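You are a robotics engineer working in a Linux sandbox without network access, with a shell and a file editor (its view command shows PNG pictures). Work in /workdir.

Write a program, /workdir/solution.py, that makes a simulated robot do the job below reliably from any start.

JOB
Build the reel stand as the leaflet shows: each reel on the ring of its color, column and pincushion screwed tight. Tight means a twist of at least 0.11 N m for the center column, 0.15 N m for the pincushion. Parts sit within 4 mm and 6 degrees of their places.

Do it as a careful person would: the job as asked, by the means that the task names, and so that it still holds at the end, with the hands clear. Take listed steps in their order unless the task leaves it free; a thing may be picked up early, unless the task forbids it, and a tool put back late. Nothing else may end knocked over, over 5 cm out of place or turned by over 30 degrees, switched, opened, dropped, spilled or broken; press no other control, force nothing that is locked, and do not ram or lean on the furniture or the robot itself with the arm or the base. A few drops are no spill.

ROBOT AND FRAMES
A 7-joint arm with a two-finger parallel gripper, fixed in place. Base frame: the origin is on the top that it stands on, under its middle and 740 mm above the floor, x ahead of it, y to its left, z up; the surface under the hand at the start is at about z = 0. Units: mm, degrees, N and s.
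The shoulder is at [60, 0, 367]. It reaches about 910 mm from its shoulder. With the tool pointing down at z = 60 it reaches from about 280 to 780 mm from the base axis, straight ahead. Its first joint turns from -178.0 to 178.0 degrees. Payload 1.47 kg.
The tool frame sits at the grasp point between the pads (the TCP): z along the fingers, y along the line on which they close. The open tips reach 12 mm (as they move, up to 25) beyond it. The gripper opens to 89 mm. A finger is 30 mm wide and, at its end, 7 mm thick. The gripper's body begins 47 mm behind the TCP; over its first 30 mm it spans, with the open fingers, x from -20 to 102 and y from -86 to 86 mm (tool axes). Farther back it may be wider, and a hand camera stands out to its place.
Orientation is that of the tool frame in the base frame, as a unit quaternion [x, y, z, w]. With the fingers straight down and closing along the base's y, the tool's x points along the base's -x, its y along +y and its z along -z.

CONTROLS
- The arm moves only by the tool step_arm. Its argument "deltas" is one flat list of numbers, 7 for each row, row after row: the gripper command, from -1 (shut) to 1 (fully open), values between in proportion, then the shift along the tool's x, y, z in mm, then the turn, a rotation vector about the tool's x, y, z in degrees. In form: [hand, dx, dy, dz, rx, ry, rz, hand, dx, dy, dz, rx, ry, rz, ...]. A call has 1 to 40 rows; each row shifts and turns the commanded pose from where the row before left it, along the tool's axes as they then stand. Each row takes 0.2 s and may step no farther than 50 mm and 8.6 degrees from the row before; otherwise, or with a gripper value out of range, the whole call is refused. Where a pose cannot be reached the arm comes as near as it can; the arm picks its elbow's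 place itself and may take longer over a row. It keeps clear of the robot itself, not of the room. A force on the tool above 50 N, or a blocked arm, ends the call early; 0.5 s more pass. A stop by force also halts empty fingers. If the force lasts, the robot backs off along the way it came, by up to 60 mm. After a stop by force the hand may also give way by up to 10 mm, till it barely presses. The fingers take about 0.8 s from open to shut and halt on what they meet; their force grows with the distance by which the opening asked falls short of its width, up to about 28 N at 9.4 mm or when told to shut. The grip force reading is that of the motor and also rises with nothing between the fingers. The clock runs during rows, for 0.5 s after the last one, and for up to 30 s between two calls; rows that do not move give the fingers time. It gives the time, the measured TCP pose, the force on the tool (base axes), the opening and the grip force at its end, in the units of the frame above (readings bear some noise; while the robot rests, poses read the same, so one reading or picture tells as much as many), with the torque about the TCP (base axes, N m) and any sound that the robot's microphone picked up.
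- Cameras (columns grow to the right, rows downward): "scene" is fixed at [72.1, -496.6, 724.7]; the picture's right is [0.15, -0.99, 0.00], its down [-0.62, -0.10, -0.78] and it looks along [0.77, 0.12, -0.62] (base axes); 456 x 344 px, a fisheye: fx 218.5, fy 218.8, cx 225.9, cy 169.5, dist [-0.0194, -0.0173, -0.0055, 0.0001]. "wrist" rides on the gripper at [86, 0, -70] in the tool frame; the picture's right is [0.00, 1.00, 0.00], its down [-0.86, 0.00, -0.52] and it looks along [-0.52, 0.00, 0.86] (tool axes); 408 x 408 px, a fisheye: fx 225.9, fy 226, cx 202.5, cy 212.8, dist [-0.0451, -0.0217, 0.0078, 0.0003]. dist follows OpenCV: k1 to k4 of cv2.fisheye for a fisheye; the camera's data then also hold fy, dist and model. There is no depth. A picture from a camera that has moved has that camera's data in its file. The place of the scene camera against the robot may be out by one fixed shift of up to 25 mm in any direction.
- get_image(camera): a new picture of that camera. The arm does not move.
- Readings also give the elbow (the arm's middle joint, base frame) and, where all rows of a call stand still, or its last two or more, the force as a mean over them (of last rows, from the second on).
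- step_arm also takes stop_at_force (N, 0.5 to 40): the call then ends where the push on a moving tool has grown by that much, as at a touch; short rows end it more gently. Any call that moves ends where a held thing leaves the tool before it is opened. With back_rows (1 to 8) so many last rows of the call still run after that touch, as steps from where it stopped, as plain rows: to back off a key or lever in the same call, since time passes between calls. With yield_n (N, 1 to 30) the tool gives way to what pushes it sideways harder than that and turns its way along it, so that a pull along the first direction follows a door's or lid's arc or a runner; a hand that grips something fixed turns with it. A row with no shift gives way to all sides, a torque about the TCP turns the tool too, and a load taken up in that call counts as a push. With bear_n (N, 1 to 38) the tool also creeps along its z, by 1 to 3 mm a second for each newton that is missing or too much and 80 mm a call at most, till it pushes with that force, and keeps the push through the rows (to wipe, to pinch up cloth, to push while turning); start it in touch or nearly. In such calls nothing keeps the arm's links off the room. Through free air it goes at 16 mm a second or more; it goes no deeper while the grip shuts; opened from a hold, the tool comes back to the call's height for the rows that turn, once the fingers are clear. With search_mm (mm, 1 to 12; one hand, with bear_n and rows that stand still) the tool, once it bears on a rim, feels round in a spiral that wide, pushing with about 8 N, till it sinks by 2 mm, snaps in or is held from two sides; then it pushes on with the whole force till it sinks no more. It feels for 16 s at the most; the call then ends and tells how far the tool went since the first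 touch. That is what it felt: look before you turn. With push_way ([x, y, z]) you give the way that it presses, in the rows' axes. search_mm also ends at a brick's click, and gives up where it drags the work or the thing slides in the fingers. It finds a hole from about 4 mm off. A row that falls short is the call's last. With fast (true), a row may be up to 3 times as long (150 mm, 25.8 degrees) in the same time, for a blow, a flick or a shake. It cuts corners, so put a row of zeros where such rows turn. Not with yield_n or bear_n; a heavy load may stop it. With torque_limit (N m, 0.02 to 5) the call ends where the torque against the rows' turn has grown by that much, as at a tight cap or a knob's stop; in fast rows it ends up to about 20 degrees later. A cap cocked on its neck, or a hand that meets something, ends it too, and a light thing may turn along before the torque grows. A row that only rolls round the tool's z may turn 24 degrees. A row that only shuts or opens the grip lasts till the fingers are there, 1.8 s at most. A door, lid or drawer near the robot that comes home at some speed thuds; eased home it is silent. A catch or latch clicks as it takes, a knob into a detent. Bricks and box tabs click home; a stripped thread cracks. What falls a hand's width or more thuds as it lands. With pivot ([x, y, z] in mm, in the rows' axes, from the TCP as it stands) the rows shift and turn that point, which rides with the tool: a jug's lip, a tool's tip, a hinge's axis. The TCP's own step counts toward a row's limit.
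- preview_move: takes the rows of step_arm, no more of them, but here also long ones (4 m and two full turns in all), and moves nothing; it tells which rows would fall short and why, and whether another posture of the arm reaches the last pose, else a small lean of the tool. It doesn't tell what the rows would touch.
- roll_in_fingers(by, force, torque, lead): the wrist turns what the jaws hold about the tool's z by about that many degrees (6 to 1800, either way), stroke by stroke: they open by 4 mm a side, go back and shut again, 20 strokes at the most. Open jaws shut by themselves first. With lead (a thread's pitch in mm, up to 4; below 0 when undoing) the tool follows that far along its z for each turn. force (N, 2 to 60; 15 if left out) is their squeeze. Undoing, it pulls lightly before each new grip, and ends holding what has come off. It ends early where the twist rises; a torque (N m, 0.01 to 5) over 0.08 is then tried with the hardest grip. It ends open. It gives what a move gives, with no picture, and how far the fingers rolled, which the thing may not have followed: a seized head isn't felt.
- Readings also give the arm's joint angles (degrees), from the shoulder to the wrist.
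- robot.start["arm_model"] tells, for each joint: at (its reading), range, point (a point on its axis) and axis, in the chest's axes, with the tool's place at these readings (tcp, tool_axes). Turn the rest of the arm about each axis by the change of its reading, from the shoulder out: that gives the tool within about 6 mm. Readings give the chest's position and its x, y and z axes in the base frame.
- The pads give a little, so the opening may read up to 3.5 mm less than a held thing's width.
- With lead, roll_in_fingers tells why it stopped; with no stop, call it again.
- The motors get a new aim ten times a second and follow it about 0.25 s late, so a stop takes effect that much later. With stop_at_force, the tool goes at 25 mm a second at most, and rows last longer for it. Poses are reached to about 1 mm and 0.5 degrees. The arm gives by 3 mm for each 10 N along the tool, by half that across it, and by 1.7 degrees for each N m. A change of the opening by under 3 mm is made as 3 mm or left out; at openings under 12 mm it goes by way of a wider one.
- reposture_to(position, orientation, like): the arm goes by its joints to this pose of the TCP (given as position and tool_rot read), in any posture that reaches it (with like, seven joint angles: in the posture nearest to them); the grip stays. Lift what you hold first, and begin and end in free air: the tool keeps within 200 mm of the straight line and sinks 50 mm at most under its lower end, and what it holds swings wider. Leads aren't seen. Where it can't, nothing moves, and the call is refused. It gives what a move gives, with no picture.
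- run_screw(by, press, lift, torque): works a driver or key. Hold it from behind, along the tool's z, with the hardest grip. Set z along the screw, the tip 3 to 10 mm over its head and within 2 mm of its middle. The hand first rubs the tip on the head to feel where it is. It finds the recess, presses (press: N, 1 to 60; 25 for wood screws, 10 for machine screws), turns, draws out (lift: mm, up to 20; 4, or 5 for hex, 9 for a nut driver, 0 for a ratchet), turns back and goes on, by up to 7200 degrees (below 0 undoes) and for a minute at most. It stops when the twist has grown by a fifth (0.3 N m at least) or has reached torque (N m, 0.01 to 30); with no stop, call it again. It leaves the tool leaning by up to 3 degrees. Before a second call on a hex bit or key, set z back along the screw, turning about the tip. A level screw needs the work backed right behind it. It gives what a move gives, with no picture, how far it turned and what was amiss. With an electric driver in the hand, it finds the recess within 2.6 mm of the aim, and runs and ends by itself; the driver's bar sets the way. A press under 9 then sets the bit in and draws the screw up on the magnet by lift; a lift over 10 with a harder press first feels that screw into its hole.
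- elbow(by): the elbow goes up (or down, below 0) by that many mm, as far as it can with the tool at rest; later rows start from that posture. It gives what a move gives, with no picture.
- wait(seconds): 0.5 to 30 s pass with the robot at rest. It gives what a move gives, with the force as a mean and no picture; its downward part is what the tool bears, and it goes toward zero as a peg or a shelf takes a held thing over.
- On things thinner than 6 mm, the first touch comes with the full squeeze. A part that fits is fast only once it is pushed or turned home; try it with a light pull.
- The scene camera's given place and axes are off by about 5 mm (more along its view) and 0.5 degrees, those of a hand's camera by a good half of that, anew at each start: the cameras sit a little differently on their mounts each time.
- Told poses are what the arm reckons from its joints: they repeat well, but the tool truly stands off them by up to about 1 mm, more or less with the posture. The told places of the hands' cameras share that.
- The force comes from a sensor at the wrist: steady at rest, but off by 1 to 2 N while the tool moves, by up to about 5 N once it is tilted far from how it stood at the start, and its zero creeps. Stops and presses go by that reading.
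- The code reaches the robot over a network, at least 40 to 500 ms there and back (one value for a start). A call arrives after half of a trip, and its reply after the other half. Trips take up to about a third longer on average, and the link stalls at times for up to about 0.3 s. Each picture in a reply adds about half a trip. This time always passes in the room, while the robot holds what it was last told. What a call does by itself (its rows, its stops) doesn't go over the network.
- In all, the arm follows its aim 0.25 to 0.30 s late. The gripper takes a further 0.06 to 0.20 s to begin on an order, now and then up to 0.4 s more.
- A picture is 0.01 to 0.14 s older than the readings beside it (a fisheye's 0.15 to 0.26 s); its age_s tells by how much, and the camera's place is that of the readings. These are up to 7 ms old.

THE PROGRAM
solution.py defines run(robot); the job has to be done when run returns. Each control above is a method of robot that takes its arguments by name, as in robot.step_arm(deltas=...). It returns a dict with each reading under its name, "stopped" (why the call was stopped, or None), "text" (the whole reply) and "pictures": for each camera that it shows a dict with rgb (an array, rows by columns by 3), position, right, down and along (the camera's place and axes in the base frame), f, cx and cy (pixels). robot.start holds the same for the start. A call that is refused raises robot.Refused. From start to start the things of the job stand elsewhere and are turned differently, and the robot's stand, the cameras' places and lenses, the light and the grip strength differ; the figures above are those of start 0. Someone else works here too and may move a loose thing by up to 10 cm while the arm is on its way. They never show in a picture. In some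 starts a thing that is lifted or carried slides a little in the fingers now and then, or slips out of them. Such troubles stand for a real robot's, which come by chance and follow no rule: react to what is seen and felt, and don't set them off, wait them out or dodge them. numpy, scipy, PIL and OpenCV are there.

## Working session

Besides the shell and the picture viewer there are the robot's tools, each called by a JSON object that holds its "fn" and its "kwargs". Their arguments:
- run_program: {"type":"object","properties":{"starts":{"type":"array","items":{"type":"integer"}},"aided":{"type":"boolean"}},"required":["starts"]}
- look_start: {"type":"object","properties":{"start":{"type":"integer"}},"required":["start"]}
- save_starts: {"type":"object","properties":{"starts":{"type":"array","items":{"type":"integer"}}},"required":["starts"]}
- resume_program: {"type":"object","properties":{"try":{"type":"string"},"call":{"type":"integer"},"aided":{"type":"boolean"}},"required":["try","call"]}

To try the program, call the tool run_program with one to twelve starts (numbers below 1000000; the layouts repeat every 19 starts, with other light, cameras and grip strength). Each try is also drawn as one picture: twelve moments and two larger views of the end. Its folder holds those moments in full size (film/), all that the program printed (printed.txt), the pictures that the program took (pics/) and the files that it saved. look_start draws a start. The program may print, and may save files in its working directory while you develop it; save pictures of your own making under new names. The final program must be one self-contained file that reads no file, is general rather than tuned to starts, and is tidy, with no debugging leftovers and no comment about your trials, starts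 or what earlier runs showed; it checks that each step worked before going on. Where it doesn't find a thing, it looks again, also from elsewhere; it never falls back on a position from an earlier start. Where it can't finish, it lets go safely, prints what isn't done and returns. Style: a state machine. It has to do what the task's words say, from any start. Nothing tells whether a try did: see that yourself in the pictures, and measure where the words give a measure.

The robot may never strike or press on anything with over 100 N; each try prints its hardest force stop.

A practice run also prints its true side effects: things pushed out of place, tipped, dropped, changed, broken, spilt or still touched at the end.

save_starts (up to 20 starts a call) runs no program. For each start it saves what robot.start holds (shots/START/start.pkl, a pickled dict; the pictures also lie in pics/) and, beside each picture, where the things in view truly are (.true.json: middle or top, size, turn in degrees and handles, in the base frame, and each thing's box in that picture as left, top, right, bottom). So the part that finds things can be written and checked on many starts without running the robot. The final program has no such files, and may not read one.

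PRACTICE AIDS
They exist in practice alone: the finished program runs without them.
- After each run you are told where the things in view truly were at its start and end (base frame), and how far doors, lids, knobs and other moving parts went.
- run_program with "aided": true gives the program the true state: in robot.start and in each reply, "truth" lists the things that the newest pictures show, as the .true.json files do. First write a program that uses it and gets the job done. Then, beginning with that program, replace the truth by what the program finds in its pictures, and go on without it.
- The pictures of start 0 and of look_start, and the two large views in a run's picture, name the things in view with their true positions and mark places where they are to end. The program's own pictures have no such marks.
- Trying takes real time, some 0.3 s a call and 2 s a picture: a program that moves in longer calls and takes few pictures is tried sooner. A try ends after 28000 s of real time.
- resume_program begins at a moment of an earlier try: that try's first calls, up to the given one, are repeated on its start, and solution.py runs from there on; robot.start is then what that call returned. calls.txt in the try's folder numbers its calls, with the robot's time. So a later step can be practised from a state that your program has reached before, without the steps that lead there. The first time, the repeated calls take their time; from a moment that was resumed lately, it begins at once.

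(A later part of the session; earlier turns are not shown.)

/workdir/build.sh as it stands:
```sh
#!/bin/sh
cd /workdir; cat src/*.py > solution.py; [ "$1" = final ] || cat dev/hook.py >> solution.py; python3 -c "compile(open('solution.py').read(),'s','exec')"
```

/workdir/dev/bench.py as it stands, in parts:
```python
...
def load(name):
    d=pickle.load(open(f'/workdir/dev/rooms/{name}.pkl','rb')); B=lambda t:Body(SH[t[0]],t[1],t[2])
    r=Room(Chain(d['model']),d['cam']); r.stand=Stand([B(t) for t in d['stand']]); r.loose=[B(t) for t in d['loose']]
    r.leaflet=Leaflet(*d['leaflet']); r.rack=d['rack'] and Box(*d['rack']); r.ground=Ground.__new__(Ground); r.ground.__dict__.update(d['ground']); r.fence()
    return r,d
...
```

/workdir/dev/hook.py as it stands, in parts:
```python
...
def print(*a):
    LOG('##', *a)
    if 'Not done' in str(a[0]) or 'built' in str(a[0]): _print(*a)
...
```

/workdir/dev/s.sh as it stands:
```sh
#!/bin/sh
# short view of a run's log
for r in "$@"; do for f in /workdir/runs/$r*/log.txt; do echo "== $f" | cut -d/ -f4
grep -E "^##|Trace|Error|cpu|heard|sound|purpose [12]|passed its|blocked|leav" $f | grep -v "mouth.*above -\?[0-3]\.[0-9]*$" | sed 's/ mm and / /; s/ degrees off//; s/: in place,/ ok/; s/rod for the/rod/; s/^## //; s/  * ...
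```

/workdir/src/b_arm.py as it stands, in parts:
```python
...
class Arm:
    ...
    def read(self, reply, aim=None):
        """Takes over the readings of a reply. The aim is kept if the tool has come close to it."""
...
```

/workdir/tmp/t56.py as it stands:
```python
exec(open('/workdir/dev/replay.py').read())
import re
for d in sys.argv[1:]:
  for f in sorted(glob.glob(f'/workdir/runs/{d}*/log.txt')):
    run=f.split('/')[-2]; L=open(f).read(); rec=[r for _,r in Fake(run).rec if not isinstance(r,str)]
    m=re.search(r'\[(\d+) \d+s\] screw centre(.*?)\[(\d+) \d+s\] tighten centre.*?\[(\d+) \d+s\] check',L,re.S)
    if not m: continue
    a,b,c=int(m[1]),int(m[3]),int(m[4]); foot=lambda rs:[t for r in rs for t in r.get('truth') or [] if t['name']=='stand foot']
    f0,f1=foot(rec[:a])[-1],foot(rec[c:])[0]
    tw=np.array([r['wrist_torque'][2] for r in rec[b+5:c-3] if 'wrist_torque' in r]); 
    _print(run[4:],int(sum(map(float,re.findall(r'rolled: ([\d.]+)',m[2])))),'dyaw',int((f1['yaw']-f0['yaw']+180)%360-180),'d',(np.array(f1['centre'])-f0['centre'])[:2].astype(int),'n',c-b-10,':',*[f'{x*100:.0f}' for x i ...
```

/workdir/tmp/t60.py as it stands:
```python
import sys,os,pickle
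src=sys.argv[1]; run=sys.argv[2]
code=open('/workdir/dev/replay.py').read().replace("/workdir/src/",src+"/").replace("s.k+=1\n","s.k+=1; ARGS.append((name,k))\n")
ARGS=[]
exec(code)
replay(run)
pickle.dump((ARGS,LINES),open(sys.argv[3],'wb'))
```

```bash
cd /workdir && ls runs/*/rec.pkl; ls runs/034_start75; du -sh runs; df -h . | tail -1
```

```text
runs/017_start35/rec.pkl
runs/018_start0/rec.pkl
runs/018_start35/rec.pkl
runs/019_start0/rec.pkl
runs/019_start35/rec.pkl
runs/019_start4/rec.pkl
runs/020_start1/rec.pkl
runs/020_start19/rec.pkl
runs/020_start2/rec.pkl
runs/020_start3/rec.pkl
runs/020_start5/rec.pkl
runs/020_start6/rec.pkl
runs/020_start7/rec.pkl
runs/020_start8/rec.pkl
runs/021_start10/rec.pkl
runs/021_start11/rec.pkl
runs/021_start2/rec.pkl
runs/021_start5/rec.pkl
runs/021_start7/rec.pkl
runs/021_start9/rec.pkl
runs/024_start10/rec.pkl
runs/024_start11/rec.pkl
runs/024_start12/rec.pkl
runs/024_start13/rec.pkl
runs/024_start14/rec.pkl
runs/024_start2/rec.pkl
runs/026_start10/rec.pkl
runs/026_start11/rec.pkl
runs/026_start12/rec.pkl
runs/026_start14/rec.pkl
runs/026_start15/rec.pkl
runs/026_start17/rec.pkl
runs/027_start1/rec.pkl
runs/027_start12/rec.pkl
runs/027_start14/rec.pkl
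runs/027_start17/rec.pkl
runs/027_start18/rec.pkl
runs/027_start3/rec.pkl
runs/028_start0/rec.pkl
runs/028_start16/rec.pkl
runs/028_start18/rec.pkl
runs/028_start21/rec.pkl
runs/028_start28/rec.pkl
runs/028_start3/rec.pkl
runs/030_start21/rec.pkl
runs/031_start59/rec.pkl
runs/031_start61/rec.pkl
runs/031_start62/rec.pkl
runs/031_start63/rec.pkl
runs/031_start64/rec.pkl
runs/031_start65/rec.pkl
runs/032_start66/rec.pkl
runs/032_start67/rec.pkl
runs/032_start68/rec.pkl
runs/032_start69/rec.pkl
runs/032_start70/rec.pkl
runs/032_start71/rec.pkl
runs/033_start66/rec.pkl
runs/034_start72/rec.pkl
runs/034_start73/rec.pkl
runs/034_start74/rec.pkl
runs/034_start75/rec.pkl
runs/034_start76/rec.pkl
runs/034_start77/rec.pkl
runs/035_start73/rec.pkl
calls.txt
film
film.png
held.pkl
log.txt
pics
printed.txt
rec.pkl
solution.py
4.6G	runs
/dev/vda        252G  6.1G   76G   8% /
```

```bash
cd /workdir && sed -i 's/run=sys.argv\[2\]/RUN_=sys.argv[2]/; s/^replay(run)/replay(RUN_)/' tmp/t60.py
cat > tmp/t61.py <<'EOF'
import pickle,numpy as np,ast,collections,sys
if len(sys.argv)>1:
    a,la=pickle.load(open('/workdir/tmp/a.pkl','rb')); b,lb=pickle.load(open('/workdir/tmp/b.pkl','rb'))
    print(len(a),len(b),len(la),len(lb))
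    m=0
    for (n,k),(n2,k2) in zip(a,b):
        assert n==n2 and set(k)==set(k2)
        for key in k:
            if not isinstance(k[key],str): m=max(m,np.abs(np.array(k[key],float)-np.array(k2[key],float)).max())
    print('max diff',m, 'log diffs',sum(x!=y for x,y in zip(la,lb)))
import glob
t=ast.parse(''.join(open(f).read() for f in sorted(glob.glob('/workdir/src/*.py'))))
loads=collections.Counter(n.id for n in ast.walk(t) if isinstance(n,ast.Name) and isinstance(n.ctx,ast.Load))+collections.Counter(n.attr for n in ast.walk(t) if isinstance(n,ast.Attribute) and isinstance(n.ctx,ast.Load))
for n in ast.walk(t):
    if isinstance(n,(ast.FunctionDef,ast.ClassDef)) and not loads[n.name] and not n.name.startswith('__'): print('unused def',n.name)
    if isinstance(n,ast.Attribute) and isinstance(n.ctx,ast.Store) and not loads[n.attr]: print('unused attr',n.attr)
    if isinstance(n,ast.FunctionDef):
        L={x.id for x in ast.walk(n) if isinstance(x,ast.Name) and isinstance(x.ctx,ast.Load)}
        for x in ast.walk(n):
            if isinstance(x,ast.Name) and isinstance(x.ctx,ast.Store) and x.id not in L and x.id!='_': print('unused local',n.name,x.id)
            if isinstance(x,ast.arg) and x.arg not in L and x.arg!='self': print('unused arg',n.name,x.arg)
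for n in t.body:
    if isinstance(n,ast.Assign):
        for x in ast.walk(n):
            if isinstance(x,ast.Name) and isinstance(x.ctx,ast.Store) and not loads[x.id]: print('unused global',x.id)
EOF
export OMP_NUM_THREADS=1 OPENBLAS_NUM_THREADS=1
(python3 tmp/t60.py /workdir/tmp/src_pre_tidy 034_start75 tmp/a.pkl & python3 tmp/t60.py /workdir/src 034_start75 tmp/b.pkl; wait); python3 tmp/t61.py 1
```

```text
The reel stand is built.
The reel stand is built.
818 818 323 323
max diff 0 log diffs 0
unused arg outline others
```

```bash
cd /workdir && ./build.sh && cp -r src tmp/src_036
```

```text
(no output)
```

{"fn": "run_program", "kwargs": {"starts": [78,79,80,81,82,83,84,85], "aided": true}}

```text
start 78: the program ran to its end; ended at 1690 s after 1014 calls; force stops 0; side effects: none; picture: runs/036_start78/film.png
truly, at the start (base frame, mm): brass rod middle [523.0, 127.0, 52.0], turned 45.0 degrees; cotton reel middle [513.0, 246.0, 23.0], turned 37.0 degrees; brass rod middle [488.0, 92.0, 52.0], turned 45.0 degrees; cotton reel middle [318.0, 102.0, 23.0], turned 134.0 degrees; brass rod middle [453.0, 56.0, 52.0], turned 45.0 degrees; cotton reel middle [572.0, 203.0, 23.0], turned 173.0 degrees; top plate middle [105.0, -245.0, 26.0], turned -132.0 degrees; thimble middle [86.0, -159.0, 19.0], turned 48.0 degrees; center column middle [241.0, -294.0, 13.0], turned 126.0 degrees; pincushion middle [150.0, -129.0, 31.0], turned 48.0 degrees; reel board middle [460.0, 120.0, 16.0], turned -135.0 degrees; small neck band middle [635.0, 69.0, 2.0], its own corners [[554.0, 37.0, 1.0], [600.0, -10.0, 1.0], [603.0, -11.0, 2.0], [555.0, 35.0, 3.0]], 56% lying open; grey cardigan middle [639.0, 363.0, 28.0], its own corners (two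 of the hem, then the upper outer ends) [[697.0, 410.0, 3.0], [633.0, 258.0, 3.0], [600.0, 326.0, 5.0], [600.0, 405.0, 2.0]], the middle of its top edge [699.0, 342.0, 2.0], 16% lying open; stand foot middle [290.0, -35.0, 21.0], turned -135.0 degrees
truly, at the end (base frame, mm): cotton reel middle [299.0, 5.0, 49.0], turned 107.0 degrees; brass rod middle [299.0, 5.0, 54.0], turned 118.0 degrees; cotton reel middle [319.0, -64.0, 49.0], turned 6.0 degrees; cotton reel middle [250.0, -47.0, 49.0], turned 146.0 degrees; top plate middle [289.0, -36.0, 95.0], turned -135.0 degrees; thimble middle [244.0, 11.0, 37.0], turned -105.0 degrees; center column middle [289.0, -36.0, 71.0], turned 71.0 degrees; pincushion middle [289.0, -36.0, 127.0], turned -23.0 degrees; stand foot middle [289.0, -36.0, 21.0], turned -135.0 degrees; reel board middle [460.0, 120.0, 16.0], turned -135.0 degrees; top parts board middle [136.0, -211.0, 9.0], turned -132.0 degrees; small neck band middle [635.0, 69.0, 2.0], its own corners [[554.0, 37.0, 1.0], [600.0, -10.0, 1.0], [603.0, -11.0, 2.0], [555.0, 35.0, 3.0]], 56% lying open; stand leaflet middle [307.0, -398.0, 133.0], turned -131.0 degrees
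The reel stand is built.

start 79: the program ran to its end; ended at 1885 s after 1176 calls; force stops 0; side effects: none; picture: runs/036_start79/film.png
truly, at the start (base frame, mm): brass rod middle [615.0, 187.0, 52.0], turned 41.0 degrees; cotton reel middle [460.0, 271.0, 23.0], turned 23.0 degrees; brass rod middle [578.0, 154.0, 52.0], turned 41.0 degrees; cotton reel middle [508.0, 155.0, 31.0], turned -27.0 degrees; brass rod middle [540.0, 121.0, 52.0], turned 41.0 degrees; cotton reel middle [506.0, 337.0, 23.0], turned 56.0 degrees; top plate middle [173.0, -180.0, 26.0], turned -135.0 degrees; thimble middle [158.0, -94.0, 19.0], turned 45.0 degrees; center column middle [321.0, -119.0, 21.0], turned 174.0 degrees; pincushion middle [223.0, -67.0, 31.0], turned 45.0 degrees; stand leaflet middle [432.0, -287.0, 133.0], turned -140.0 degrees; stand foot middle [361.0, 35.0, 21.0], turned -135.0 degrees; top parts board middle [205.0, -149.0, 9.0], turned -135.0 degrees
truly, at the end (base frame, mm): cotton reel middle [369.0, 75.0, 49.0], turned 108.0 degrees; cotton reel middle [320.0, 24.0, 49.0], turned -22.0 degrees; top plate middle [359.0, 35.0, 95.0], turned -15.0 degrees; thimble middle [314.0, 82.0, 37.0], turned 176.0 degrees; center column middle [360.0, 35.0, 71.0], turned -46.0 degrees; pincushion middle [360.0, 35.0, 127.0], turned 65.0 degrees; stand foot middle [360.0, 35.0, 21.0], turned -135.0 degrees; reel board middle [551.0, 184.0, 16.0], turned -139.0 degrees; top parts board middle [205.0, -149.0, 9.0], turned -135.0 degrees; stand leaflet middle [432.0, -287.0, 133.0], turned -140.0 degrees; small neck band middle [705.0, 139.0, 2.0], its own corners [[625.0, 108.0, 1.0], [671.0, 61.0, 1.0], [673.0, 60.0, 2.0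], [626.0, 106.0, 3.0]], 56% lying open
The reel stand is built.

start 80: the program ran to its end; ended at 1291 s after 804 calls; force stops 0; side effects: none; picture: runs/036_start80/film.png
truly, at the start (base frame, mm): cotton reel middle [601.0, -181.0, 23.0], turned 60.0 degrees; brass rod middle [568.0, -337.0, 52.0], turned -1.0 degrees; cotton reel middle [456.0, -268.0, 23.0], turned -23.0 degrees; brass rod middle [518.0, -337.0, 52.0], turned -1.0 degrees; cotton reel middle [693.0, -283.0, 17.0], turned 98.0 degrees; top plate middle [56.0, -296.0, 26.0], turned -178.0 degrees; thimble middle [104.0, -223.0, 19.0], turned 2.0 degrees; center column middle [158.0, -410.0, 13.0], turned -63.0 degrees; pincushion middle [170.0, -248.0, 31.0], turned 2.0 degrees; stand leaflet middle [125.0, -539.0, 133.0], turned -180.0 degrees; stand foot middle [330.0, -280.0, 21.0], turned 180.0 degrees; top parts board middle [101.0, -295.0, 9.0], turned -178.0 degrees
truly, at the end (base frame, mm): cotton reel middle [365.0, -258.0, 49.0], turned -173.0 degrees; brass rod middle [365.0, -258.0, 54.0], turned 157.0 degrees; cotton reel middle [331.0, -321.0, 49.0], turned -157.0 degrees; cotton reel middle [294.0, -260.0, 49.0], turned -126.0 degrees; top plate middle [330.0, -280.0, 95.0], turned -60.0 degrees; thimble middle [330.0, -214.0, 37.0], turned 113.0 degrees; center column middle [330.0, -280.0, 71.0], turned -132.0 degrees; pincushion middle [330.0, -280.0, 127.0], turned -18.0 degrees; stand foot middle [330.0, -280.0, 21.0], turned 180.0 degrees; reel board middle [569.0, -297.0, 16.0], turned 179.0 degrees; top parts board middle [101.0, -295.0, 9.0], turned -178.0 degrees; stand leaflet middle [125.0, -539.0, 133.0], turned -180.0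 degrees; small neck band middle [647.0, -450.0, 2.0], its own corners [[568.0, -415.0, 1.0], [567.0, -481.0, 1.0], [568.0, -484.0, 2.0], [568.0, -418.0, 3.0]], 56% lying open
The reel stand is built.

start 81: the program ran to its end; ended at 1819 s after 993 calls; force stops 0; side effects: none; picture: runs/036_start81/film.png
truly, at the start (base frame, mm): brass rod middle [559.0, 92.0, 52.0], turned 45.0 degrees; cotton reel middle [418.0, 141.0, 27.0], turned 162.0 degrees; brass rod middle [523.0, 56.0, 52.0], turned 45.0 degrees; cotton reel middle [625.0, 46.0, 19.0], turned -127.0 degrees; brass rod middle [488.0, 21.0, 52.0], turned 45.0 degrees; cotton reel middle [585.0, 188.0, 23.0], turned 85.0 degrees; top plate middle [138.0, -286.0, 26.0], turned -135.0 degrees; thimble middle [122.0, -200.0, 19.0], turned 45.0 degrees; center column middle [231.0, -381.0, 13.0], turned -70.0 degrees; pincushion middle [187.0, -173.0, 31.0], turned 45.0 degrees; stand leaflet middle [340.0, -437.0, 133.0], turned -135.0 degrees; top parts board middle [170.0, -255.0, 9.0], turned -135.0 degrees; stand foot middle [325.0, -71.0, 21.0], turned -135.0 degrees
truly, at the end (base frame, mm): brass rod middle [292.0, -33.0, 54.0], turned -29.0 degrees; cotton reel middle [363.0, -20.0, 49.0], turned -119.0 degrees; cotton reel middle [292.0, -33.0, 49.0], turned 113.0 degrees; top plate middle [330.0, -47.0, 95.0], turned -51.0 degrees; thimble middle [321.0, 19.0, 37.0], turned -117.0 degrees; center column middle [331.0, -46.0, 71.0], turned 113.0 degrees; pincushion middle [331.0, -46.0, 127.0], turned 138.0 degrees; stand foot middle [331.0, -46.0, 21.0], turned -172.0 degrees; reel board middle [495.0, 85.0, 16.0], turned -135.0 degrees; top parts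 board middle [170.0, -255.0, 9.0], turned -135.0 degrees; small neck band middle [671.0, 33.0, 2.0], its own corners [[590.0, 1.0, 1.0], [636.0, -46.0, 1.0], [639.0, -47.0, 2.0], [591.0, -1.0, 3.0]], 55% lying open
The reel stand is built.

start 82: the program ran to its end; ended at 1691 s after 821 calls; force stops 0; side effects: none; picture: runs/036_start82/film.png
truly, at the start (base frame, mm): brass rod middle [660.0, -330.0, 52.0], turned 0.0 degrees; cotton reel middle [748.0, -171.0, 23.0], turned 149.0 degrees; brass rod middle [610.0, -330.0, 52.0], turned 0.0 degrees; cotton reel middle [527.0, -196.0, 23.0], turned 165.0 degrees; brass rod middle [560.0, -330.0, 52.0], turned 0.0 degrees; cotton reel middle [748.0, -276.0, 23.0], turned -179.0 degrees; top plate middle [92.0, -287.0, 26.0], turned 179.0 degrees; thimble middle [142.0, -216.0, 19.0], turned -1.0 degrees; center column middle [221.0, -413.0, 13.0], turned -74.0 degrees; pincushion middle [207.0, -243.0, 31.0], turned -1.0 degrees; stand foot middle [380.0, -280.0, 21.0], turned 180.0 degrees
truly, at the end (base frame, mm): cotton reel middle [414.0, -259.0, 49.0], turned 112.0 degrees; cotton reel middle [344.0, -261.0, 49.0], turned 173.0 degrees; top plate middle [380.0, -280.0, 95.0], turned -180.0 degrees; thimble middle [379.0, -215.0, 37.0], turned 100.0 degrees; pincushion middle [380.0, -280.0, 127.0], turned 11.0 degrees; stand foot middle [380.0, -280.0, 21.0], turned 180.0 degrees; top parts board middle [137.0, -287.0, 9.0], turned 179.0 degrees; reel board middle [610.0, -290.0, 16.0], turned 180.0 degrees; stand leaflet middle [194.0, -556.0, 133.0], turned 177.0 degrees
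The reel stand is built.

start 83: the program ran to its end; ended at 1485 s after 755 calls; force stops 0; side effects: none; picture: runs/036_start83/film.png
truly, at the start (base frame, mm): brass rod middle [638.0, 157.0, 52.0], turned 49.0 degrees; cotton reel middle [492.0, 226.0, 23.0], turned 15.0 degrees; brass rod middle [605.0, 120.0, 52.0], turned 49.0 degrees; cotton reel middle [444.0, 94.0, 27.0], turned -108.0 degrees; brass rod middle [572.0, 82.0, 52.0], turned 49.0 degrees; cotton reel middle [557.0, 309.0, 23.0], turned 83.0 degrees; top plate middle [209.0, -216.0, 26.0], turned -135.0 degrees; thimble middle [193.0, -129.0, 19.0], turned 45.0 degrees; center column middle [259.0, -302.0, 20.0], turned -126.0 degrees; pincushion middle [258.0, -103.0, 31.0], turned 45.0 degrees; stand foot middle [396.0, 0.0, 21.0], turned -135.0 degrees; reel board middle [575.0, 146.0, 16.0], turned -131.0 degrees
truly, at the end (base frame, mm): cotton reel middle [405.0, 39.0, 49.0], turned 149.0 degrees; cotton reel middle [425.0, -29.0, 49.0], turned 123.0 degrees; cotton reel middle [356.0, -12.0, 49.0], turned 6.0 degrees; top plate middle [396.0, -1.0, 95.0], turned -135.0 degrees; thimble middle [350.0, 46.0, 37.0], turned 160.0 degrees; center column middle [395.0, 0.0, 71.0], turned -179.0 degrees; pincushion middle [395.0, 0.0, 127.0], turned 130.0 degrees; stand foot middle [395.0, 0.0, 21.0], turned -135.0 degrees; reel board middle [575.0, 146.0, 16.0], turned -131.0 degrees; top parts board middle [240.0, -184.0, 9.0], turned -135.0 degrees; stand leaflet middle [439.0, -342.0, 133.0], turned -133.0 degrees; small neck band middle [741.0, 104.0, 2.0], its own corners [[660.0, 73.0, 1.0], [706.0, 25.0, 1.0], [709.0, 24.0, 2.0], [661.0, 70.0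, 3.0]], 56% lying open
The reel stand is built.

start 84: the program ran to its end; ended at 1619 s after 821 calls; force stops 0; side effects: none; picture: runs/036_start84/film.png
truly, at the start (base frame, mm): brass rod middle [654.0, -333.0, 52.0], turned 2.0 degrees; cotton reel middle [704.0, -184.0, 23.0], turned 28.0 degrees; brass rod middle [604.0, -335.0, 52.0], turned 2.0 degrees; cotton reel middle [552.0, -197.0, 23.0], turned 149.0 degrees; brass rod middle [554.0, -337.0, 52.0], turned 2.0 degrees; cotton reel middle [732.0, -305.0, 17.0], turned 103.0 degrees; top plate middle [95.0, -306.0, 26.0], turned -178.0 degrees; thimble middle [142.0, -233.0, 19.0], turned 2.0 degrees; center column middle [194.0, -341.0, 21.0], turned -98.0 degrees; pincushion middle [208.0, -257.0, 31.0], turned 2.0 degrees; stand leaflet middle [139.0, -517.0, 133.0], turned 180.0 degrees; top parts board middle [140.0, -305.0, 9.0], turned -178.0 degrees; stand foot middle [380.0, -280.0, 21.0], turned 180.0 degrees
truly, at the end (base frame, mm): cotton reel middle [415.0, -259.0, 49.0], turned -33.0 degrees; brass rod middle [415.0, -259.0, 54.0], turned 165.0 degrees; cotton reel middle [343.0, -260.0, 49.0], turned -163.0 degrees; top plate middle [379.0, -280.0, 95.0], turned 179.0 degrees; thimble middle [380.0, -214.0, 37.0], turned 72.0 degrees; center column middle [380.0, -280.0, 71.0], turned 79.0 degrees; pincushion middle [380.0, -280.0, 127.0], turned -32.0 degrees; stand foot middle [380.0, -280.0, 21.0], turned 180.0 degrees; reel board middle [603.0, -295.0, 16.0], turned -178.0 degrees; top parts board middle [140.0, -305.0, 9.0], turned -178.0 degrees; stand leaflet middle [139.0, -517.0, 133.0], turned 180.0 degrees; small neck band middle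 [697.0, -450.0, 2.0], its own corners [[618.0, -415.0, 1.0], [617.0, -481.0, 1.0], [618.0, -484.0, 2.0], [618.0, -418.0, 3.0]], 56% lying open
The reel stand is built.

start 85: the program ran to its end; ended at 1571 s after 960 calls; force stops 0; side effects: none; picture: runs/036_start85/film.png
truly, at the start (base frame, mm): cotton reel middle [581.0, -247.0, 31.0], turned 173.0 degrees; brass rod middle [560.0, -330.0, 52.0], turned 0.0 degrees; cotton reel middle [512.0, -174.0, 17.0], turned 4.0 degrees; brass rod middle [510.0, -330.0, 52.0], turned 0.0 degrees; cotton reel middle [646.0, -287.0, 31.0], turned 20.0 degrees; top plate middle [45.0, -300.0, 26.0], turned 180.0 degrees; thimble middle [95.0, -228.0, 19.0], turned 0.0 degrees; center column middle [173.0, -398.0, 19.0], turned -131.0 degrees; pincushion middle [160.0, -255.0, 31.0], turned 0.0 degrees; stand leaflet middle [58.0, -559.0, 133.0], turned 178.0 degrees; top parts board middle [90.0, -300.0, 9.0], turned 180.0 degrees; stand foot middle [330.0, -280.0, 21.0], turned 180.0 degrees
truly, at the end (base frame, mm): cotton reel middle [365.0, -258.0, 49.0], turned -69.0 degrees; brass rod middle [331.0, -322.0, 54.0], turned -133.0 degrees; cotton reel middle [294.0, -261.0, 49.0], turned -47.0 degrees; top plate middle [329.0, -280.0, 95.0], turned -179.0 degrees; thimble middle [331.0, -216.0, 37.0], turned -116.0 degrees; center column middle [330.0, -280.0, 71.0], turned -102.0 degrees; pincushion middle [330.0, -280.0, 127.0], turned -15.0 degrees; stand foot middle [330.0, -280.0, 21.0], turned 180.0 degrees; top parts board middle [90.0, -300.0, 9.0], turned -180.0 degrees; reel board middle [560.0, -290.0, 16.0], turned 180.0 degrees; stand leaflet middle [58.0,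 -559.0, 133.0], turned 178.0 degrees
The reel stand is built.
```

```bash
cd /workdir && dev/s.sh 036
```

```text
036_start78
P 2 [ -62. 16. 4. 161. 5. -8. -100.];P 1 [ 41. 47. 3. 133. 2. -45. -3.];SLID [-1 0 21] left 1;centre column ok, 0.29 N m;rod green reel ok 0.1 4.6;rod red reel ok;rod blue reel ok;green reel ok;red reel ok;P 1 [ 19. 38. 3. 109. -3. 33. -99.];blue reel ok;P 1 [-85. 7. -4. 162. 8. 41. 2.];P 1 [-87. 21. -2. 144. 2. 14. 88.];SLID [0 0 3] left 3;SLID [3 1 5] left 6;SLID [3 0 6] left 13;SLID [ 7 0 -11] left 14;SLID [ 6 0 -12] left 14;SLID [ 5 0 -12] left 14;SLID [ 6 0 -12] left 14;3 SLID [ 6 0 -13] left 14;SLID [ 6 -1 -12] left 14;SLID [ 6 0 -13] left 15;SLID [ 6 0 -13] left 14;SLID [ 6 0 -12] left 14;SLID [ 7 0 -13] left 14;SLID [ 6 0 -12] left 13;SLID [ 6 0 -13] left 14;SLID [ 6 0 -13] left 13;SLID [ 6 0 -11] left 12;3 SLID [ 6 0 -11] left 13;SLID [ 6 0 -11] left 12;SLID [ 7 0 -11] left 13;SLID [ 6 0 -11] left 13;thimble ok;top plate ok;P 1 [-42. 7. 0. 160. -21. 42. -9.];pincushion ok, 0.31 N m;The reel stand is built.;cpu 118;
036_start79
P 2 [-21. 8. -3. 165. 1. 6. 70.];P 1 [ 0. 45. 2. 148. 1. -58. -2.];centre column ok, 0.35 N m;rod green reel ok;SLID [ 2 0 -1] left 2;rod red reel ok 0.2 4.1;heard: thud;rod blue reel: the arm was stopped (the held thing left the tool; the commanded pose is no;P 2 [ 5. 12. 5. 153. -5. 16. -5.];rod blue reel: the arm was stopped (stopped in row 3: the held thing left the tool; the co;rod blue reel: the fingers missed it;P 2 [ -8. 24. 3. 138. -3. 17. -125.];rod blue reel: something is in the hand's way;rod blue reel: not at its place;GAUGE [-1. 0. 1.];rod blue reel ok;green reel ok;heard: thud;red reel: the arm was stopped (the held thing left the tool; the commanded pose is now the;P 2 [ 21. 18. 4. 151. -6. 10. -24.];red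 reel ok;blue reel ok;thimble ok;P 1 [-61. 1. 2. 166. -1. 28. -0.];top plate ok;P 1 [-21. -0. -1. 174. -3. 22. -1.];pincushion ok, 0.64 N m;The reel stand is built.;cpu 158;
036_start80
P 1 [-45. 32. -14. 131. -62. 42. 152.];centre column ok, 0.36 N m;rod green reel ok 0.2 3.4;rod red reel ok 0.1 3.9;rod blue reel ok;green reel ok;red reel ok;P 2 [-31. 56. 6. 82. 8. 30. -42.];blue reel ok;BADFIT [-2 0 -3];thimble ok;top plate ok;pincushion ok, 0.33 N m;The reel stand is built.;cpu 92;
036_start81
P 2 [-65. 24. -1. 154. 4. -18. 90.];P 1 [ 38. 47. 3. 133. 1. -45. -3.];SLID [-2 -1 -1] left 2;SLID [-1 0 -2] left 2;centre column ok, 0.33 N m;rod green reel ok;rod red reel ok;SLID [ 57 37 -16] left 70;rod blue reel ok;P 2 [ 9. 39. -2. 112. -4. 26. 45.];P 1 [ 48. 46. -6. 149. 14. -60. -3.];green reel ok;red reel ok;blue reel: it has moved;blue reel ok;BADFIT [ 0 -1 -3];thimble ok;top plate ok;P 1 [-53. 4. -0. 167. 0. 24. 0.];pincushion ok, 0.40 N m;The reel stand is built.;cpu 120;
036_start82
P 2 [-68. 27. -0. 133. -1. 20. -84.];P 1 [ -4. 46. 1. 141. 0. -51. -1.];centre column ok, 0.31 N m;rod green reel ok;rod red reel ok;SLID [ 1 0 -2] left 3;rod blue reel ok 0.1 4.4;green reel ok;red reel: it has moved;red reel ok;blue reel ok;thimble: it has moved;thimble ok;top plate ok;pincushion ok, 0.40 N m;The reel stand is built.;cpu 97;
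036_start83
P 1 [-96. 38. 20. 164. -19. -48. -32.];centre column ok, 0.30 N m;rod green reel ok;rod red reel ok;rod blue reel ok;green reel ok;red reel ok;blue reel ok;thimble ok;top plate ok;P 1 [-28. 5. 0. 165. -2. 25. -1.];pincushion ok, 0.54 N m;The reel stand is built.;cpu 104;
036_start84
P 2 [-68. 17. -1. 151. 4. 12. -65.];P 1 [ -8. 45. 1. 147. 0. -57. -1.];centre column ok, 0.41 N m;rod green reel ok;rod red reel ok;rod blue reel ok;green reel ok;red reel ok;P 2 [-29. 67. 4. 59. 7. 43. -46.];P 1 [ -2. 50. 2. 125. 0. -41. -2.];blue reel ok;thimble ok;top plate ok;pincushion ok, 0.31 N m;The reel stand is built.;cpu 102;
036_start85
centre column: it has moved;centre column: the arm was stopped (stopped in row 4: the held thing left the tool; the co;P 1 [-124. 54. 35. 148. -25. -40. -71.];centre column: the arm was stopped (the held thing left the tool; the commanded pose is no;P 2 [-51. 8. -1. 159. 2. 13. -59.];SLID [ 0 -1 4] left 1;P 1 [ -7. 47. 1. 134. 0. -47. -0.];SLID [-1 -1 -2] left 3;SLID [-1 0 13] left 3;2 SLID [ 0 0 -3] left 3;centre column ok, 0.27 N m;rod green reel ok;rod red reel ok 0.1 3.0;rod blue reel ok;P 2 [ -23. 32. 1. 123. -1. 25. -115.];green reel ok;red reel ok;blue reel ok;thimble ok;top plate ok;pincushion ok, 0.34 N m;The reel stand is built.;cpu 117;
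```

```bash
cd /workdir && cat dev/l.sh; python3 tmp/t56.py 036_start81 | tail -20; grep -n "stand \[" runs/036_start81/log.txt | awk '{ if ($0 !~ /\] -?0\.[0-9] m/) print }' | head
```

```text
#!/bin/sh
# l.sh run pattern lines
awk "/$2/{p=1} p" /workdir/runs/$1*/log.txt | grep -v "match refit_loose" | sed 's/: the force on the tool changed by as much as was aske\?d\?//; s/stop step_arm stopped in/stop/; s/-0\. /0 /g; s/0\. /0 /g; s/-\?0\.\]/0]/g; s/  */ /g; s/true in tool/tt/' | cut -c1-150 | head -${3:-30}
start81 1134 dyaw -36 d [ 5 25] n 47 : 10 -10 2 10 -8 -1 7 5 -7 -6 -2 -1 5 5 7 7 -8 -5 -3 -4
49:  stand [0.1 0. ] 0.00 m 1.07 True T[ 1.  -0.2 -0.4] tilt 0/0
52:  stand [ 0.1 -0.1] -0.00 m 1.06 True T[ 1.1 -0.3 -0.4] tilt 0/0
68:  stand [0. 0.] 0.00 m 0.20 False T[ -3.9 -25.3  -0.4] tilt 0/0
70:  stand [-0. -0.] -0.00 m 0.98 True T[ 1.2 -0.5 -0.4] tilt 0/0
72:  stand [-0.  0.] -0.00 m 1.08 True T[ 1.2 -0.5 -0.4] tilt 0/0
83:  stand [-0.  -0.1] -0.10 m 1.08 True T[ 1.2 -0.5 -0.4] tilt 0/0
92:  stand [ 0.4 -0. ] -0.10 m 1.04 True T[ 1.6 -0.5 -0.4] tilt 0/0
100:  stand [-0.4 -0. ] 0.10 m 1.06 True T[ 1.2 -0.6 -0.4] tilt 0/0
102:  stand [0.3 0.1] -0.00 m 1.05 True T[ 1.4 -0.5 -0.4] tilt 0/0
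108:  stand [-0.1 -0.1] -0.10 m 1.01 True T[ 1.3 -0.6 -0.4] tilt 0/0
```

```bash
cd /workdir && awk '/begin_step thimble/,/begin_step top plate/' runs/036_start78/log.txt | grep -v "stand \[" | cut -c1-170 | head -90
```

```text
[597 950s] begin_step thimble
[597 950s] locate thimble
   match refit_loose pincushion 0.85
   match refit_loose top plate 0.87
   find thimble [(0.51, [86, -159, 19], 0), (0.22, [86, -171, 35], 96), (0.09, [68, -131, 9], 93)]
[607 962s] pick thimble
  part [  86.  -159.1   19. ] T[-0.  -0.1 -0. ] tilt 0/0
   match pick thimble 0.56
  held [ 9.4  0.  17.9] 29.90 w 19.20 purpose 1 [-85.   7.  -4. 162.   8.  41.   2.]
[620 986s] set_down thimble
  inhand [-0.  -0.  -1.5] [-0.  0. -0.] m 0.40 T[ 0.3 -0.5  0.2] tilt 0/1
  inhand [ 0.  -0.  -1.5] [-0. -0. -0.] m 0.58 T[-0.7 -1.   1.5] tilt 0/1
   stop step_arm stopped in row 18: the force on the tool changed by as much as was ask [  70.5 -393.7   30.9] [-0.1  0.2 -0.1] [0.03, -0.01, -0.01] 19.20
  letgo [  70.2 -394.5    2.3] [-92.  40.   0. 115.  10.  55.   9.]
[635 1008s] locate thimble
   find thimble [(0.4, [-23, 396, 18], 95), (0.37, [-24, 385, 35], 94), (0.37, [-12, 350, 9], 104)]
[652 1032s] locate thimble
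   match refit_loose top plate 0.88
   find thimble [(0.68, [70, -393, 11], 0)]
[667 1058s] pick thimble
  part [  70.4 -393.    11. ] T[-0.6 -0.  -0. ] tilt 0/0
   match pick thimble 0.54
  held [-0.3  0.  16.8] 0.10 w 18.00 purpose 1 [-87.  21.  -2. 144.   2.  14.  88.]
[679 1079s] set_down thimble
  inhand [ 0.   0.  -1.5] [0. 0. 0.] m 0.31 T[-0.7  0.1  1.4] tilt 0/0
## SLID [0 0 3] left 3
  inhand [ 0. -0. -0.] [-0. -0.  0.] m 0.32 T[ 0.1 -0.3  2.6] tilt 0/0
   stop step_arm stopped in row 17: the force on the tool changed by as much as was ask [  69.8 -395.3   29.4] [-0.3  0.4  0.4] [-0.01, -0.03, 0.02] 18.00
  letgo [  70.  -395.3    3.1] [-87.  28.  -1. 142.   2.  10.  77.]
[693 1098s] locate thimble
   find thimble [(0.67, [71, -396, 11], 0)]
[705 1113s] pick thimble
  part [  70.7 -395.5   11. ] T[0.7 0.5 0. ] tilt 0/0
   match pick thimble 0.72
  held [10.1  0.  16.8] 30.10 w 19.20 purpose 0 [-89.  36.  -1. 114.   3.  60.   2.]
[717 1135s] insert thimble
## SLID [3 1 5] left 6
  inhand [ 0. -0.  0.] [0. 0. 0.] m 0.35 T[-0.4 -0.5  6.1] tilt 0/0
## SLID [3 0 6] left 13
  inhand [-2.7  0.  16.8] [-0. -0.  0.] m 0.34 T[  3.5 -10.1  -6.5] tilt 0/0
## SLID [  7   0 -11] left 14
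  inhand [ 0.  -0.   1.5] [0. 0. 0.] m 0.39 T[  4.2 -11.2  -7.5] tilt 0/0
   stop step_arm stopped in row 12: the force on the tool changed by as much as was ask [239.   21.   78.5] [-0.5  0.4 -0.5] [-0.08, -0.08, 0.03] 16.80
  lower: mouth [0. 0.] above 7.21
## SLID [  6   0 -12] left 14
  inhand [ 0. -0.  0.] [-0.  0. -0.] m 0.40 T[  4.  -10.5  -7.6] tilt 0/4
## SLID [  5   0 -12] left 14
  inhand [ 0. -0.  0.] [0. 0. 0.] m 0.38 T[  3.9 -10.2  -8. ] tilt 0/4
   stop step_arm stopped in row 12: the force on the tool changed by as much as was ask [240.1  21.6  77.8] [-0.5  0.5 -0.4] [-0.08, -0.07, 0.03] 16.80
  lower: mouth [0. 0.] above 6.54
## SLID [  6   0 -12] left 14
  inhand [ 0. -0.  0.] [-0.  0. -0.] m 0.26 T[  4.1 -10.7  -7.2] tilt 0/10
## SLID [  6   0 -13] left 14
  inhand [0. 0. 0.] [ 0. -0.  0.] m 0.41 T[  4.  -10.7  -8.1] tilt 0/10
## SLID [  6   0 -13] left 14
  inhand [ 0. -0. -0.] [ 0. -0. -0.] m 0.31 T[  3.9 -10.8  -8. ] tilt 0/9
   stop step_arm stopped in row 13: the force on the tool changed by as much as was ask [237.9  23.4  76.8] [-0.6  0.3 -0.3] [-0.04, -0.07, 0.05] 16.80
  lower: mouth [-1.1  2.8] above 5.54
## SLID [  6   0 -13] left 14
  inhand [ 0. -0.  0.] [-0. -0. -0.] m 0.22 T[  3.9 -11.   -8.2] tilt 0/14
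## SLID [  6  -1 -12] left 14
  inhand [0. 0. 0.] [-0.  0. -0.] m 0.20 T[  4.5 -10.1  -7.8] tilt 0/14
## SLID [  6   0 -13] left 15
  inhand [ 0. -0.  0.] [-0. -0. -0.] m 0.40 T[  4.7 -11.1  -8.1] tilt 0/14
   stop step_arm stopped in row 13: the force on the tool changed by as much as was ask [240.3  18.6  76.4] [-0.3  0.1 -0.1] [-0.02, -0.07, 0.03] 16.80
  lower: mouth [ 1.1 -2.8] above 5.09
## SLID [  6   0 -13] left 14
  inhand [ 0. -0.  0.] [-0.  0.  0.] m 0.27 T[  4.3 -10.8  -7.8] tilt 0/15
## SLID [  6   0 -12] left 14
  inhand [ 0. -0.  0.] [ 0. -0. -0.] m 0.40 T[  4.6 -10.7  -7.6] tilt 0/15
## SLID [  7   0 -13] left 14
  inhand [ 0. -0.  0.] [-0.  0.  0.] m 0.21 T[  4.4 -11.1  -7.6] tilt 0/15
   stop step_arm stopped in row 13: the force on the tool changed by as much as was ask [242.3  22.1  76.6] [-0.4  0.3 -0.1] [-0.03, -0.07, 0.03] 16.80
  lower: mouth [2.8 1.1] above 5.29
## SLID [  6   0 -12] left 13
  inhand [ 0. -0.  0.] [-0. -0. -0.] m 0.28 T[  4.3 -10.3  -7.5] tilt 0/16
## SLID [  6   0 -13] left 14
  inhand [ 0. -0.  0.] [0. 0. 0.] m 0.30 T[  4.6 -10.8  -8. ] tilt 0/16
## SLID [  6   0 -13] left 13
  inhand [ 0.  -0.  -1.5] [0. 0. 0.] m 0.39 T[  4.4 -10.   -7. ] tilt 0/16
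   stop step_arm stopped in row 13: the force on the tool changed by as much as was ask [237.5  19.1  76.3] [-0.6  0.2 -0.5] [-0.05, -0.09, 0.04] 16.80
  lower: mouth [-2.8 -1.1] above 6.30
## SLID [  6   0 -11] left 12
  inhand [ 0. -0.  0.] [-0.  0. -0.] m 0.17 T[ 4.2 -9.6 -6.4] tilt 0/18
## SLID [  6   0 -11] left 13
  inhand [0. 0. 0.] [ 0. -0. -0.] m 0.37 T[  4.  -10.3  -6.5] tilt 0/18
## SLID [  6   0 -11] left 13
  inhand [-0. -0. -0.] [0. 0. 0.] m 0.24 T[  4.  -10.6  -6.7] tilt 0/18
   stop step_arm stopped in row 13: the force on the tool changed by as much as was ask [237.4  26.4  75.1] [-0.6  0.3 -0.4] [-0.05, -0.08, 0.04] 16.80
  lower: mouth [-2.2  5.6] above 5.10
```

```bash
cd /workdir && awk '/begin_step thimble/,/begin_step top plate/' runs/036_start78/log.txt | grep -v "stand \[" | cut -c1-170 | sed -n '91,140p'; cat tmp/t57.py; sed -n 53,72p runs/036_start81/log.txt | cut -c1-200
```

```text
## SLID [  6   0 -11] left 13
  inhand [0. 0. 0.] [ 0. -0.  0.] m 0.14 T[  4.3 -10.3  -6.6] tilt 0/21
## SLID [  6   0 -11] left 12
  inhand [-0.  0.  0.] [-0.  0. -0.] m 0.11 T[  3.8 -10.2  -6. ] tilt 0/21
## SLID [  7   0 -11] left 13
  inhand [ 0. -0. -0.] [-0.  0.  0.] m 0.32 T[  4.2 -10.6  -6.2] tilt 0/21
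  lower: mouth [ 2.2 -5.6] above -2.81
## SLID [  6   0 -11] left 13
  inhand [ 0.  0. -0.] [-0. -0. -0.] m 0.13 T[ 4.2 -9.8 -6.6] tilt 0/21
  letgo [245.1   5.4  23.4] [ 106.  -64. -102.  175. -106.   93.  -11.]
[808 1247s] check thimble
   match check thimble 0.66
## thimble: in place, 1.1 mm and 0.1 degrees off
  rods [1.9 1.9] T[ 0.5  1.1 -0.5] tilt 2/2 [2.1 0.2] T[ 0.3 -0.2 -0.5] tilt 1/2 [-0.5 -0.3] T[ 0.7  0.5 -0.5] tilt 0/0
[818 1259s] begin_step top plate
exec(open('/workdir/dev/replay.py').read())
run,nm,idx=sys.argv[1],sys.argv[2],eval(sys.argv[3]); sh=[s.shape for s in leaflet_steps() if s.name==nm][0]
P=pictures(run); H=[x for x in pickle.load(open(f'/workdir/runs/{run}/held.pkl','rb')) if x[1]==nm]; ims=[]
for x in [H[i] for i in idx]:
    p=P[x[0]]; v=View(p[0],p[1],x[4]); b=Body(sh,x[2],x[3]).carried(p[2],p[3]); c=v.pixels(b.middle).astype(int)
    im=cv2.resize(np.clip(p[0]['rgb'][:,:,::-1]*1.3,0,255).astype(np.uint8),None,fx=2,fy=2,interpolation=cv2.INTER_CUBIC); raw=im.copy()
    for q in v.pixels(b.outline(v)[0]): cv2.circle(im,tuple((q*2+.5).astype(int)),1,(0,0,255),-1)
    ims+=[a[max(0,c[1]*2-150):max(0,c[1]*2-150)+380,c[0]*2-80:c[0]*2+80] for a in (raw,im)]
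    s=np.arange(-15,25,3.); _print(x[0],(match(b,[v],(),np.outer(s,p[3][:,2]))*100).round().astype(int))
cv2.imwrite('/workdir/tmp/m.png',np.hstack(ims))
   stop step_arm stopped in row 14: the force on the tool changed by as much as was ask [325.9 -71.4  82.2] [-0.7 -0.2  0.1] [-0.1, -0.07, 0.02] 25.60
  lower: mouth [0. 0.] above -0.40
  inhand [ 0.  -0.   1.5] [-0. -0. -0.] m 0.73 T[ 0.9 -0.4 -1.9] tilt 0/0
[171 295s] screw centre column
    fingers rolled: 120.0
    fingers rolled: 360.0
    fingers rolled: 360.0
   stop roll_in_fingers the twist at the wrist rose to the torque asked for [306.6 -61.3  78.2] [ 0.   0.6 -0.4] [-0.07, 0.03, 0.0] 38.40
    fingers rolled: 294.0
[187 411s] tighten centre column
   stop step_arm stopped in row 1: the held thing left the tool; the commanded pose is  [334.8 -75.7  80.7] [ 0.5 -0.5 -0.2] [-0.1, -0.01, -0.01] 0.00
   stop step_arm stopped in row 1: the held thing left the tool; the commanded pose is  [325.  -74.   79.7] [-0.3 -0.5 -0.5] [-0.01, -0.05, -0.01] 0.00
   stop step_arm stopped in row 1: the held thing left the tool; the commanded pose is  [324.4 -73.4  78.6] [-0.1 -0.3 -0.8] [-0.05, -0.02, -0.01] 0.00
  letgo  [ 30.   7. -38. 167.  25.   9.  74.]
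[244 481s] check centre column
  stand [0. 0.] 0.00 m 0.20 False T[ -3.9 -25.3  -0.4] tilt 0/0
   find foot [(0.98, [331, -47, 13], 0), (0.14, [218, -202, 13], 0)]
  stand [-0. -0.] -0.00 m 0.98 True T[ 1.2 -0.5 -0.4] tilt 0/0
[264 507s] check centre column
  stand [-0.  0.] -0.00 m 1.08 True T[ 1.2 -0.5 -0.4] tilt 0/0
```

```bash
cd /workdir && cat dev/calls.py; python3 dev/calls.py 036_start81 170 196 | cut -c1-260
```

```text
import sys,pickle,glob,numpy as np
run,a,b=sys.argv[1],int(sys.argv[2]),int(sys.argv[3]); every=int(sys.argv[4]) if len(sys.argv)>4 else 1
start,rec=pickle.load(open(glob.glob(f'/workdir/runs/{run}*/rec.pkl')[0],'rb')); n=0
for name,r in rec:
    if isinstance(r,str):
        if a<=n<=b: print('refused',name)
        continue
    n+=1
    if a<=n<=b and 'position' in r and (n%every==0 or name!='step_arm' or r['stopped']): print(n,name[:4],*np.round(r['position'],1),'|',*np.round(r['joint angles']).astype(int),'|',r['width'],*np.round(r['contact_force']).astype(int),(r['stopped'] or '')[8:50])
171 step 325.9 -71.3 82.2 | -19 4 3 168 -3 9 46 | 25.6 0 0 -4 
172 roll 325.2 -70.8 82.7 | -2 4 -11 168 4 9 162 | 38.4 0 1 0 
173 step 325.2 -70.8 82.7 | -2 4 -11 168 4 9 162 | 34.4 0 1 0 
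174 step 325.3 -70.8 82.7 | -2 4 -11 168 4 9 162 | 34.4 0 1 0 
175 step 326.4 -71.5 82.7 | -3 4 -11 168 5 8 160 | 34.4 0 1 0 
176 roll 325.9 -70.6 82.0 | 5 4 -18 168 7 9 160 | 38.4 0 0 0 
177 step 325.9 -70.6 81.9 | 5 4 -18 168 7 9 160 | 34.4 0 0 -1 
178 step 325.9 -70.6 81.9 | 5 4 -18 168 7 9 160 | 34.4 0 0 0 
179 step 326.5 -71.6 82.2 | 4 4 -16 168 10 9 157 | 34.4 0 1 0 
180 roll 325.2 -70.5 80.8 | 10 4 -22 168 12 8 156 | 38.4 1 0 0 
181 step 325.2 -70.5 80.8 | 10 4 -22 168 12 8 156 | 34.4 0 0 0 
182 step 325.2 -70.5 80.8 | 10 4 -22 168 12 8 156 | 34.4 0 0 0 
183 step 326.1 -71.3 81.0 | 10 5 -22 167 13 9 155 | 34.4 0 1 -1 
184 roll 306.6 -61.3 78.2 | 25 3 -34 171 18 7 49 | 38.4 0 1 0 t at the wrist rose to the torque asked fo
185 step 306.7 -61.3 78.2 | 25 3 -34 171 18 7 49 | 34.4 0 0 0 
186 step 306.7 -61.3 78.2 | 25 3 -34 171 18 7 49 | 34.4 0 0 -1 
187 step 321.9 -70.4 76.9 | 22 6 -31 167 23 9 44 | 35.6 -6 0 0 
188 step 322.1 -70.6 77.0 | 22 6 -31 167 23 9 44 | 35.6 -6 0 -1 
189 step 322.1 -70.6 77.0 | 22 6 -31 167 23 8 44 | 35.6 -6 0 -1 
190 step 323.4 -71.7 76.4 | 22 7 -31 167 23 8 44 | 36.4 -10 0 2 
191 step 328.9 -71.2 76.3 | 22 7 -29 166 25 8 43 | 25.2 -3 2 -3 
192 step 328.9 -71.2 76.3 | 22 7 -29 166 25 8 43 | 25.2 -3 1 -4 
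193 step 330.3 -71.8 76.7 | 22 8 -30 166 24 8 45 | 25.2 -1 -1 -6 
194 step 329.9 -72.0 76.7 | 22 7 -29 166 25 7 45 | 25.2 0 -2 -5 
195 step 329.6 -71.2 76.7 | 22 7 -30 166 25 8 46 | 25.2 -2 2 -3 
196 step 329.5 -72.1 76.9 | 23 7 -30 166 25 8 47 | 25.2 -1 1 -7 
```

```bash
cd /workdir && export OMP_NUM_THREADS=1; python3 tmp/t57.py 036_start78 thimble "[0,1,4,5,6]"
```

```text
622 [-4 -3  4 10 23 34  3 17  7 13 17 18 20 22]
629 [ 4  2 -1 13 34 51 32  7  7  1  7  6 11 10]
727 [ 31  36  31  29  28  35  36  23  26  39  23 -10 -12 -13]
730 [ 29  26  15  20  17  20  19  17  18  32  23  -8 -13 -14]
733 [ 22  29  20  22  16  32  28   0  -5 -11 -17 -16 -13  -8]
```

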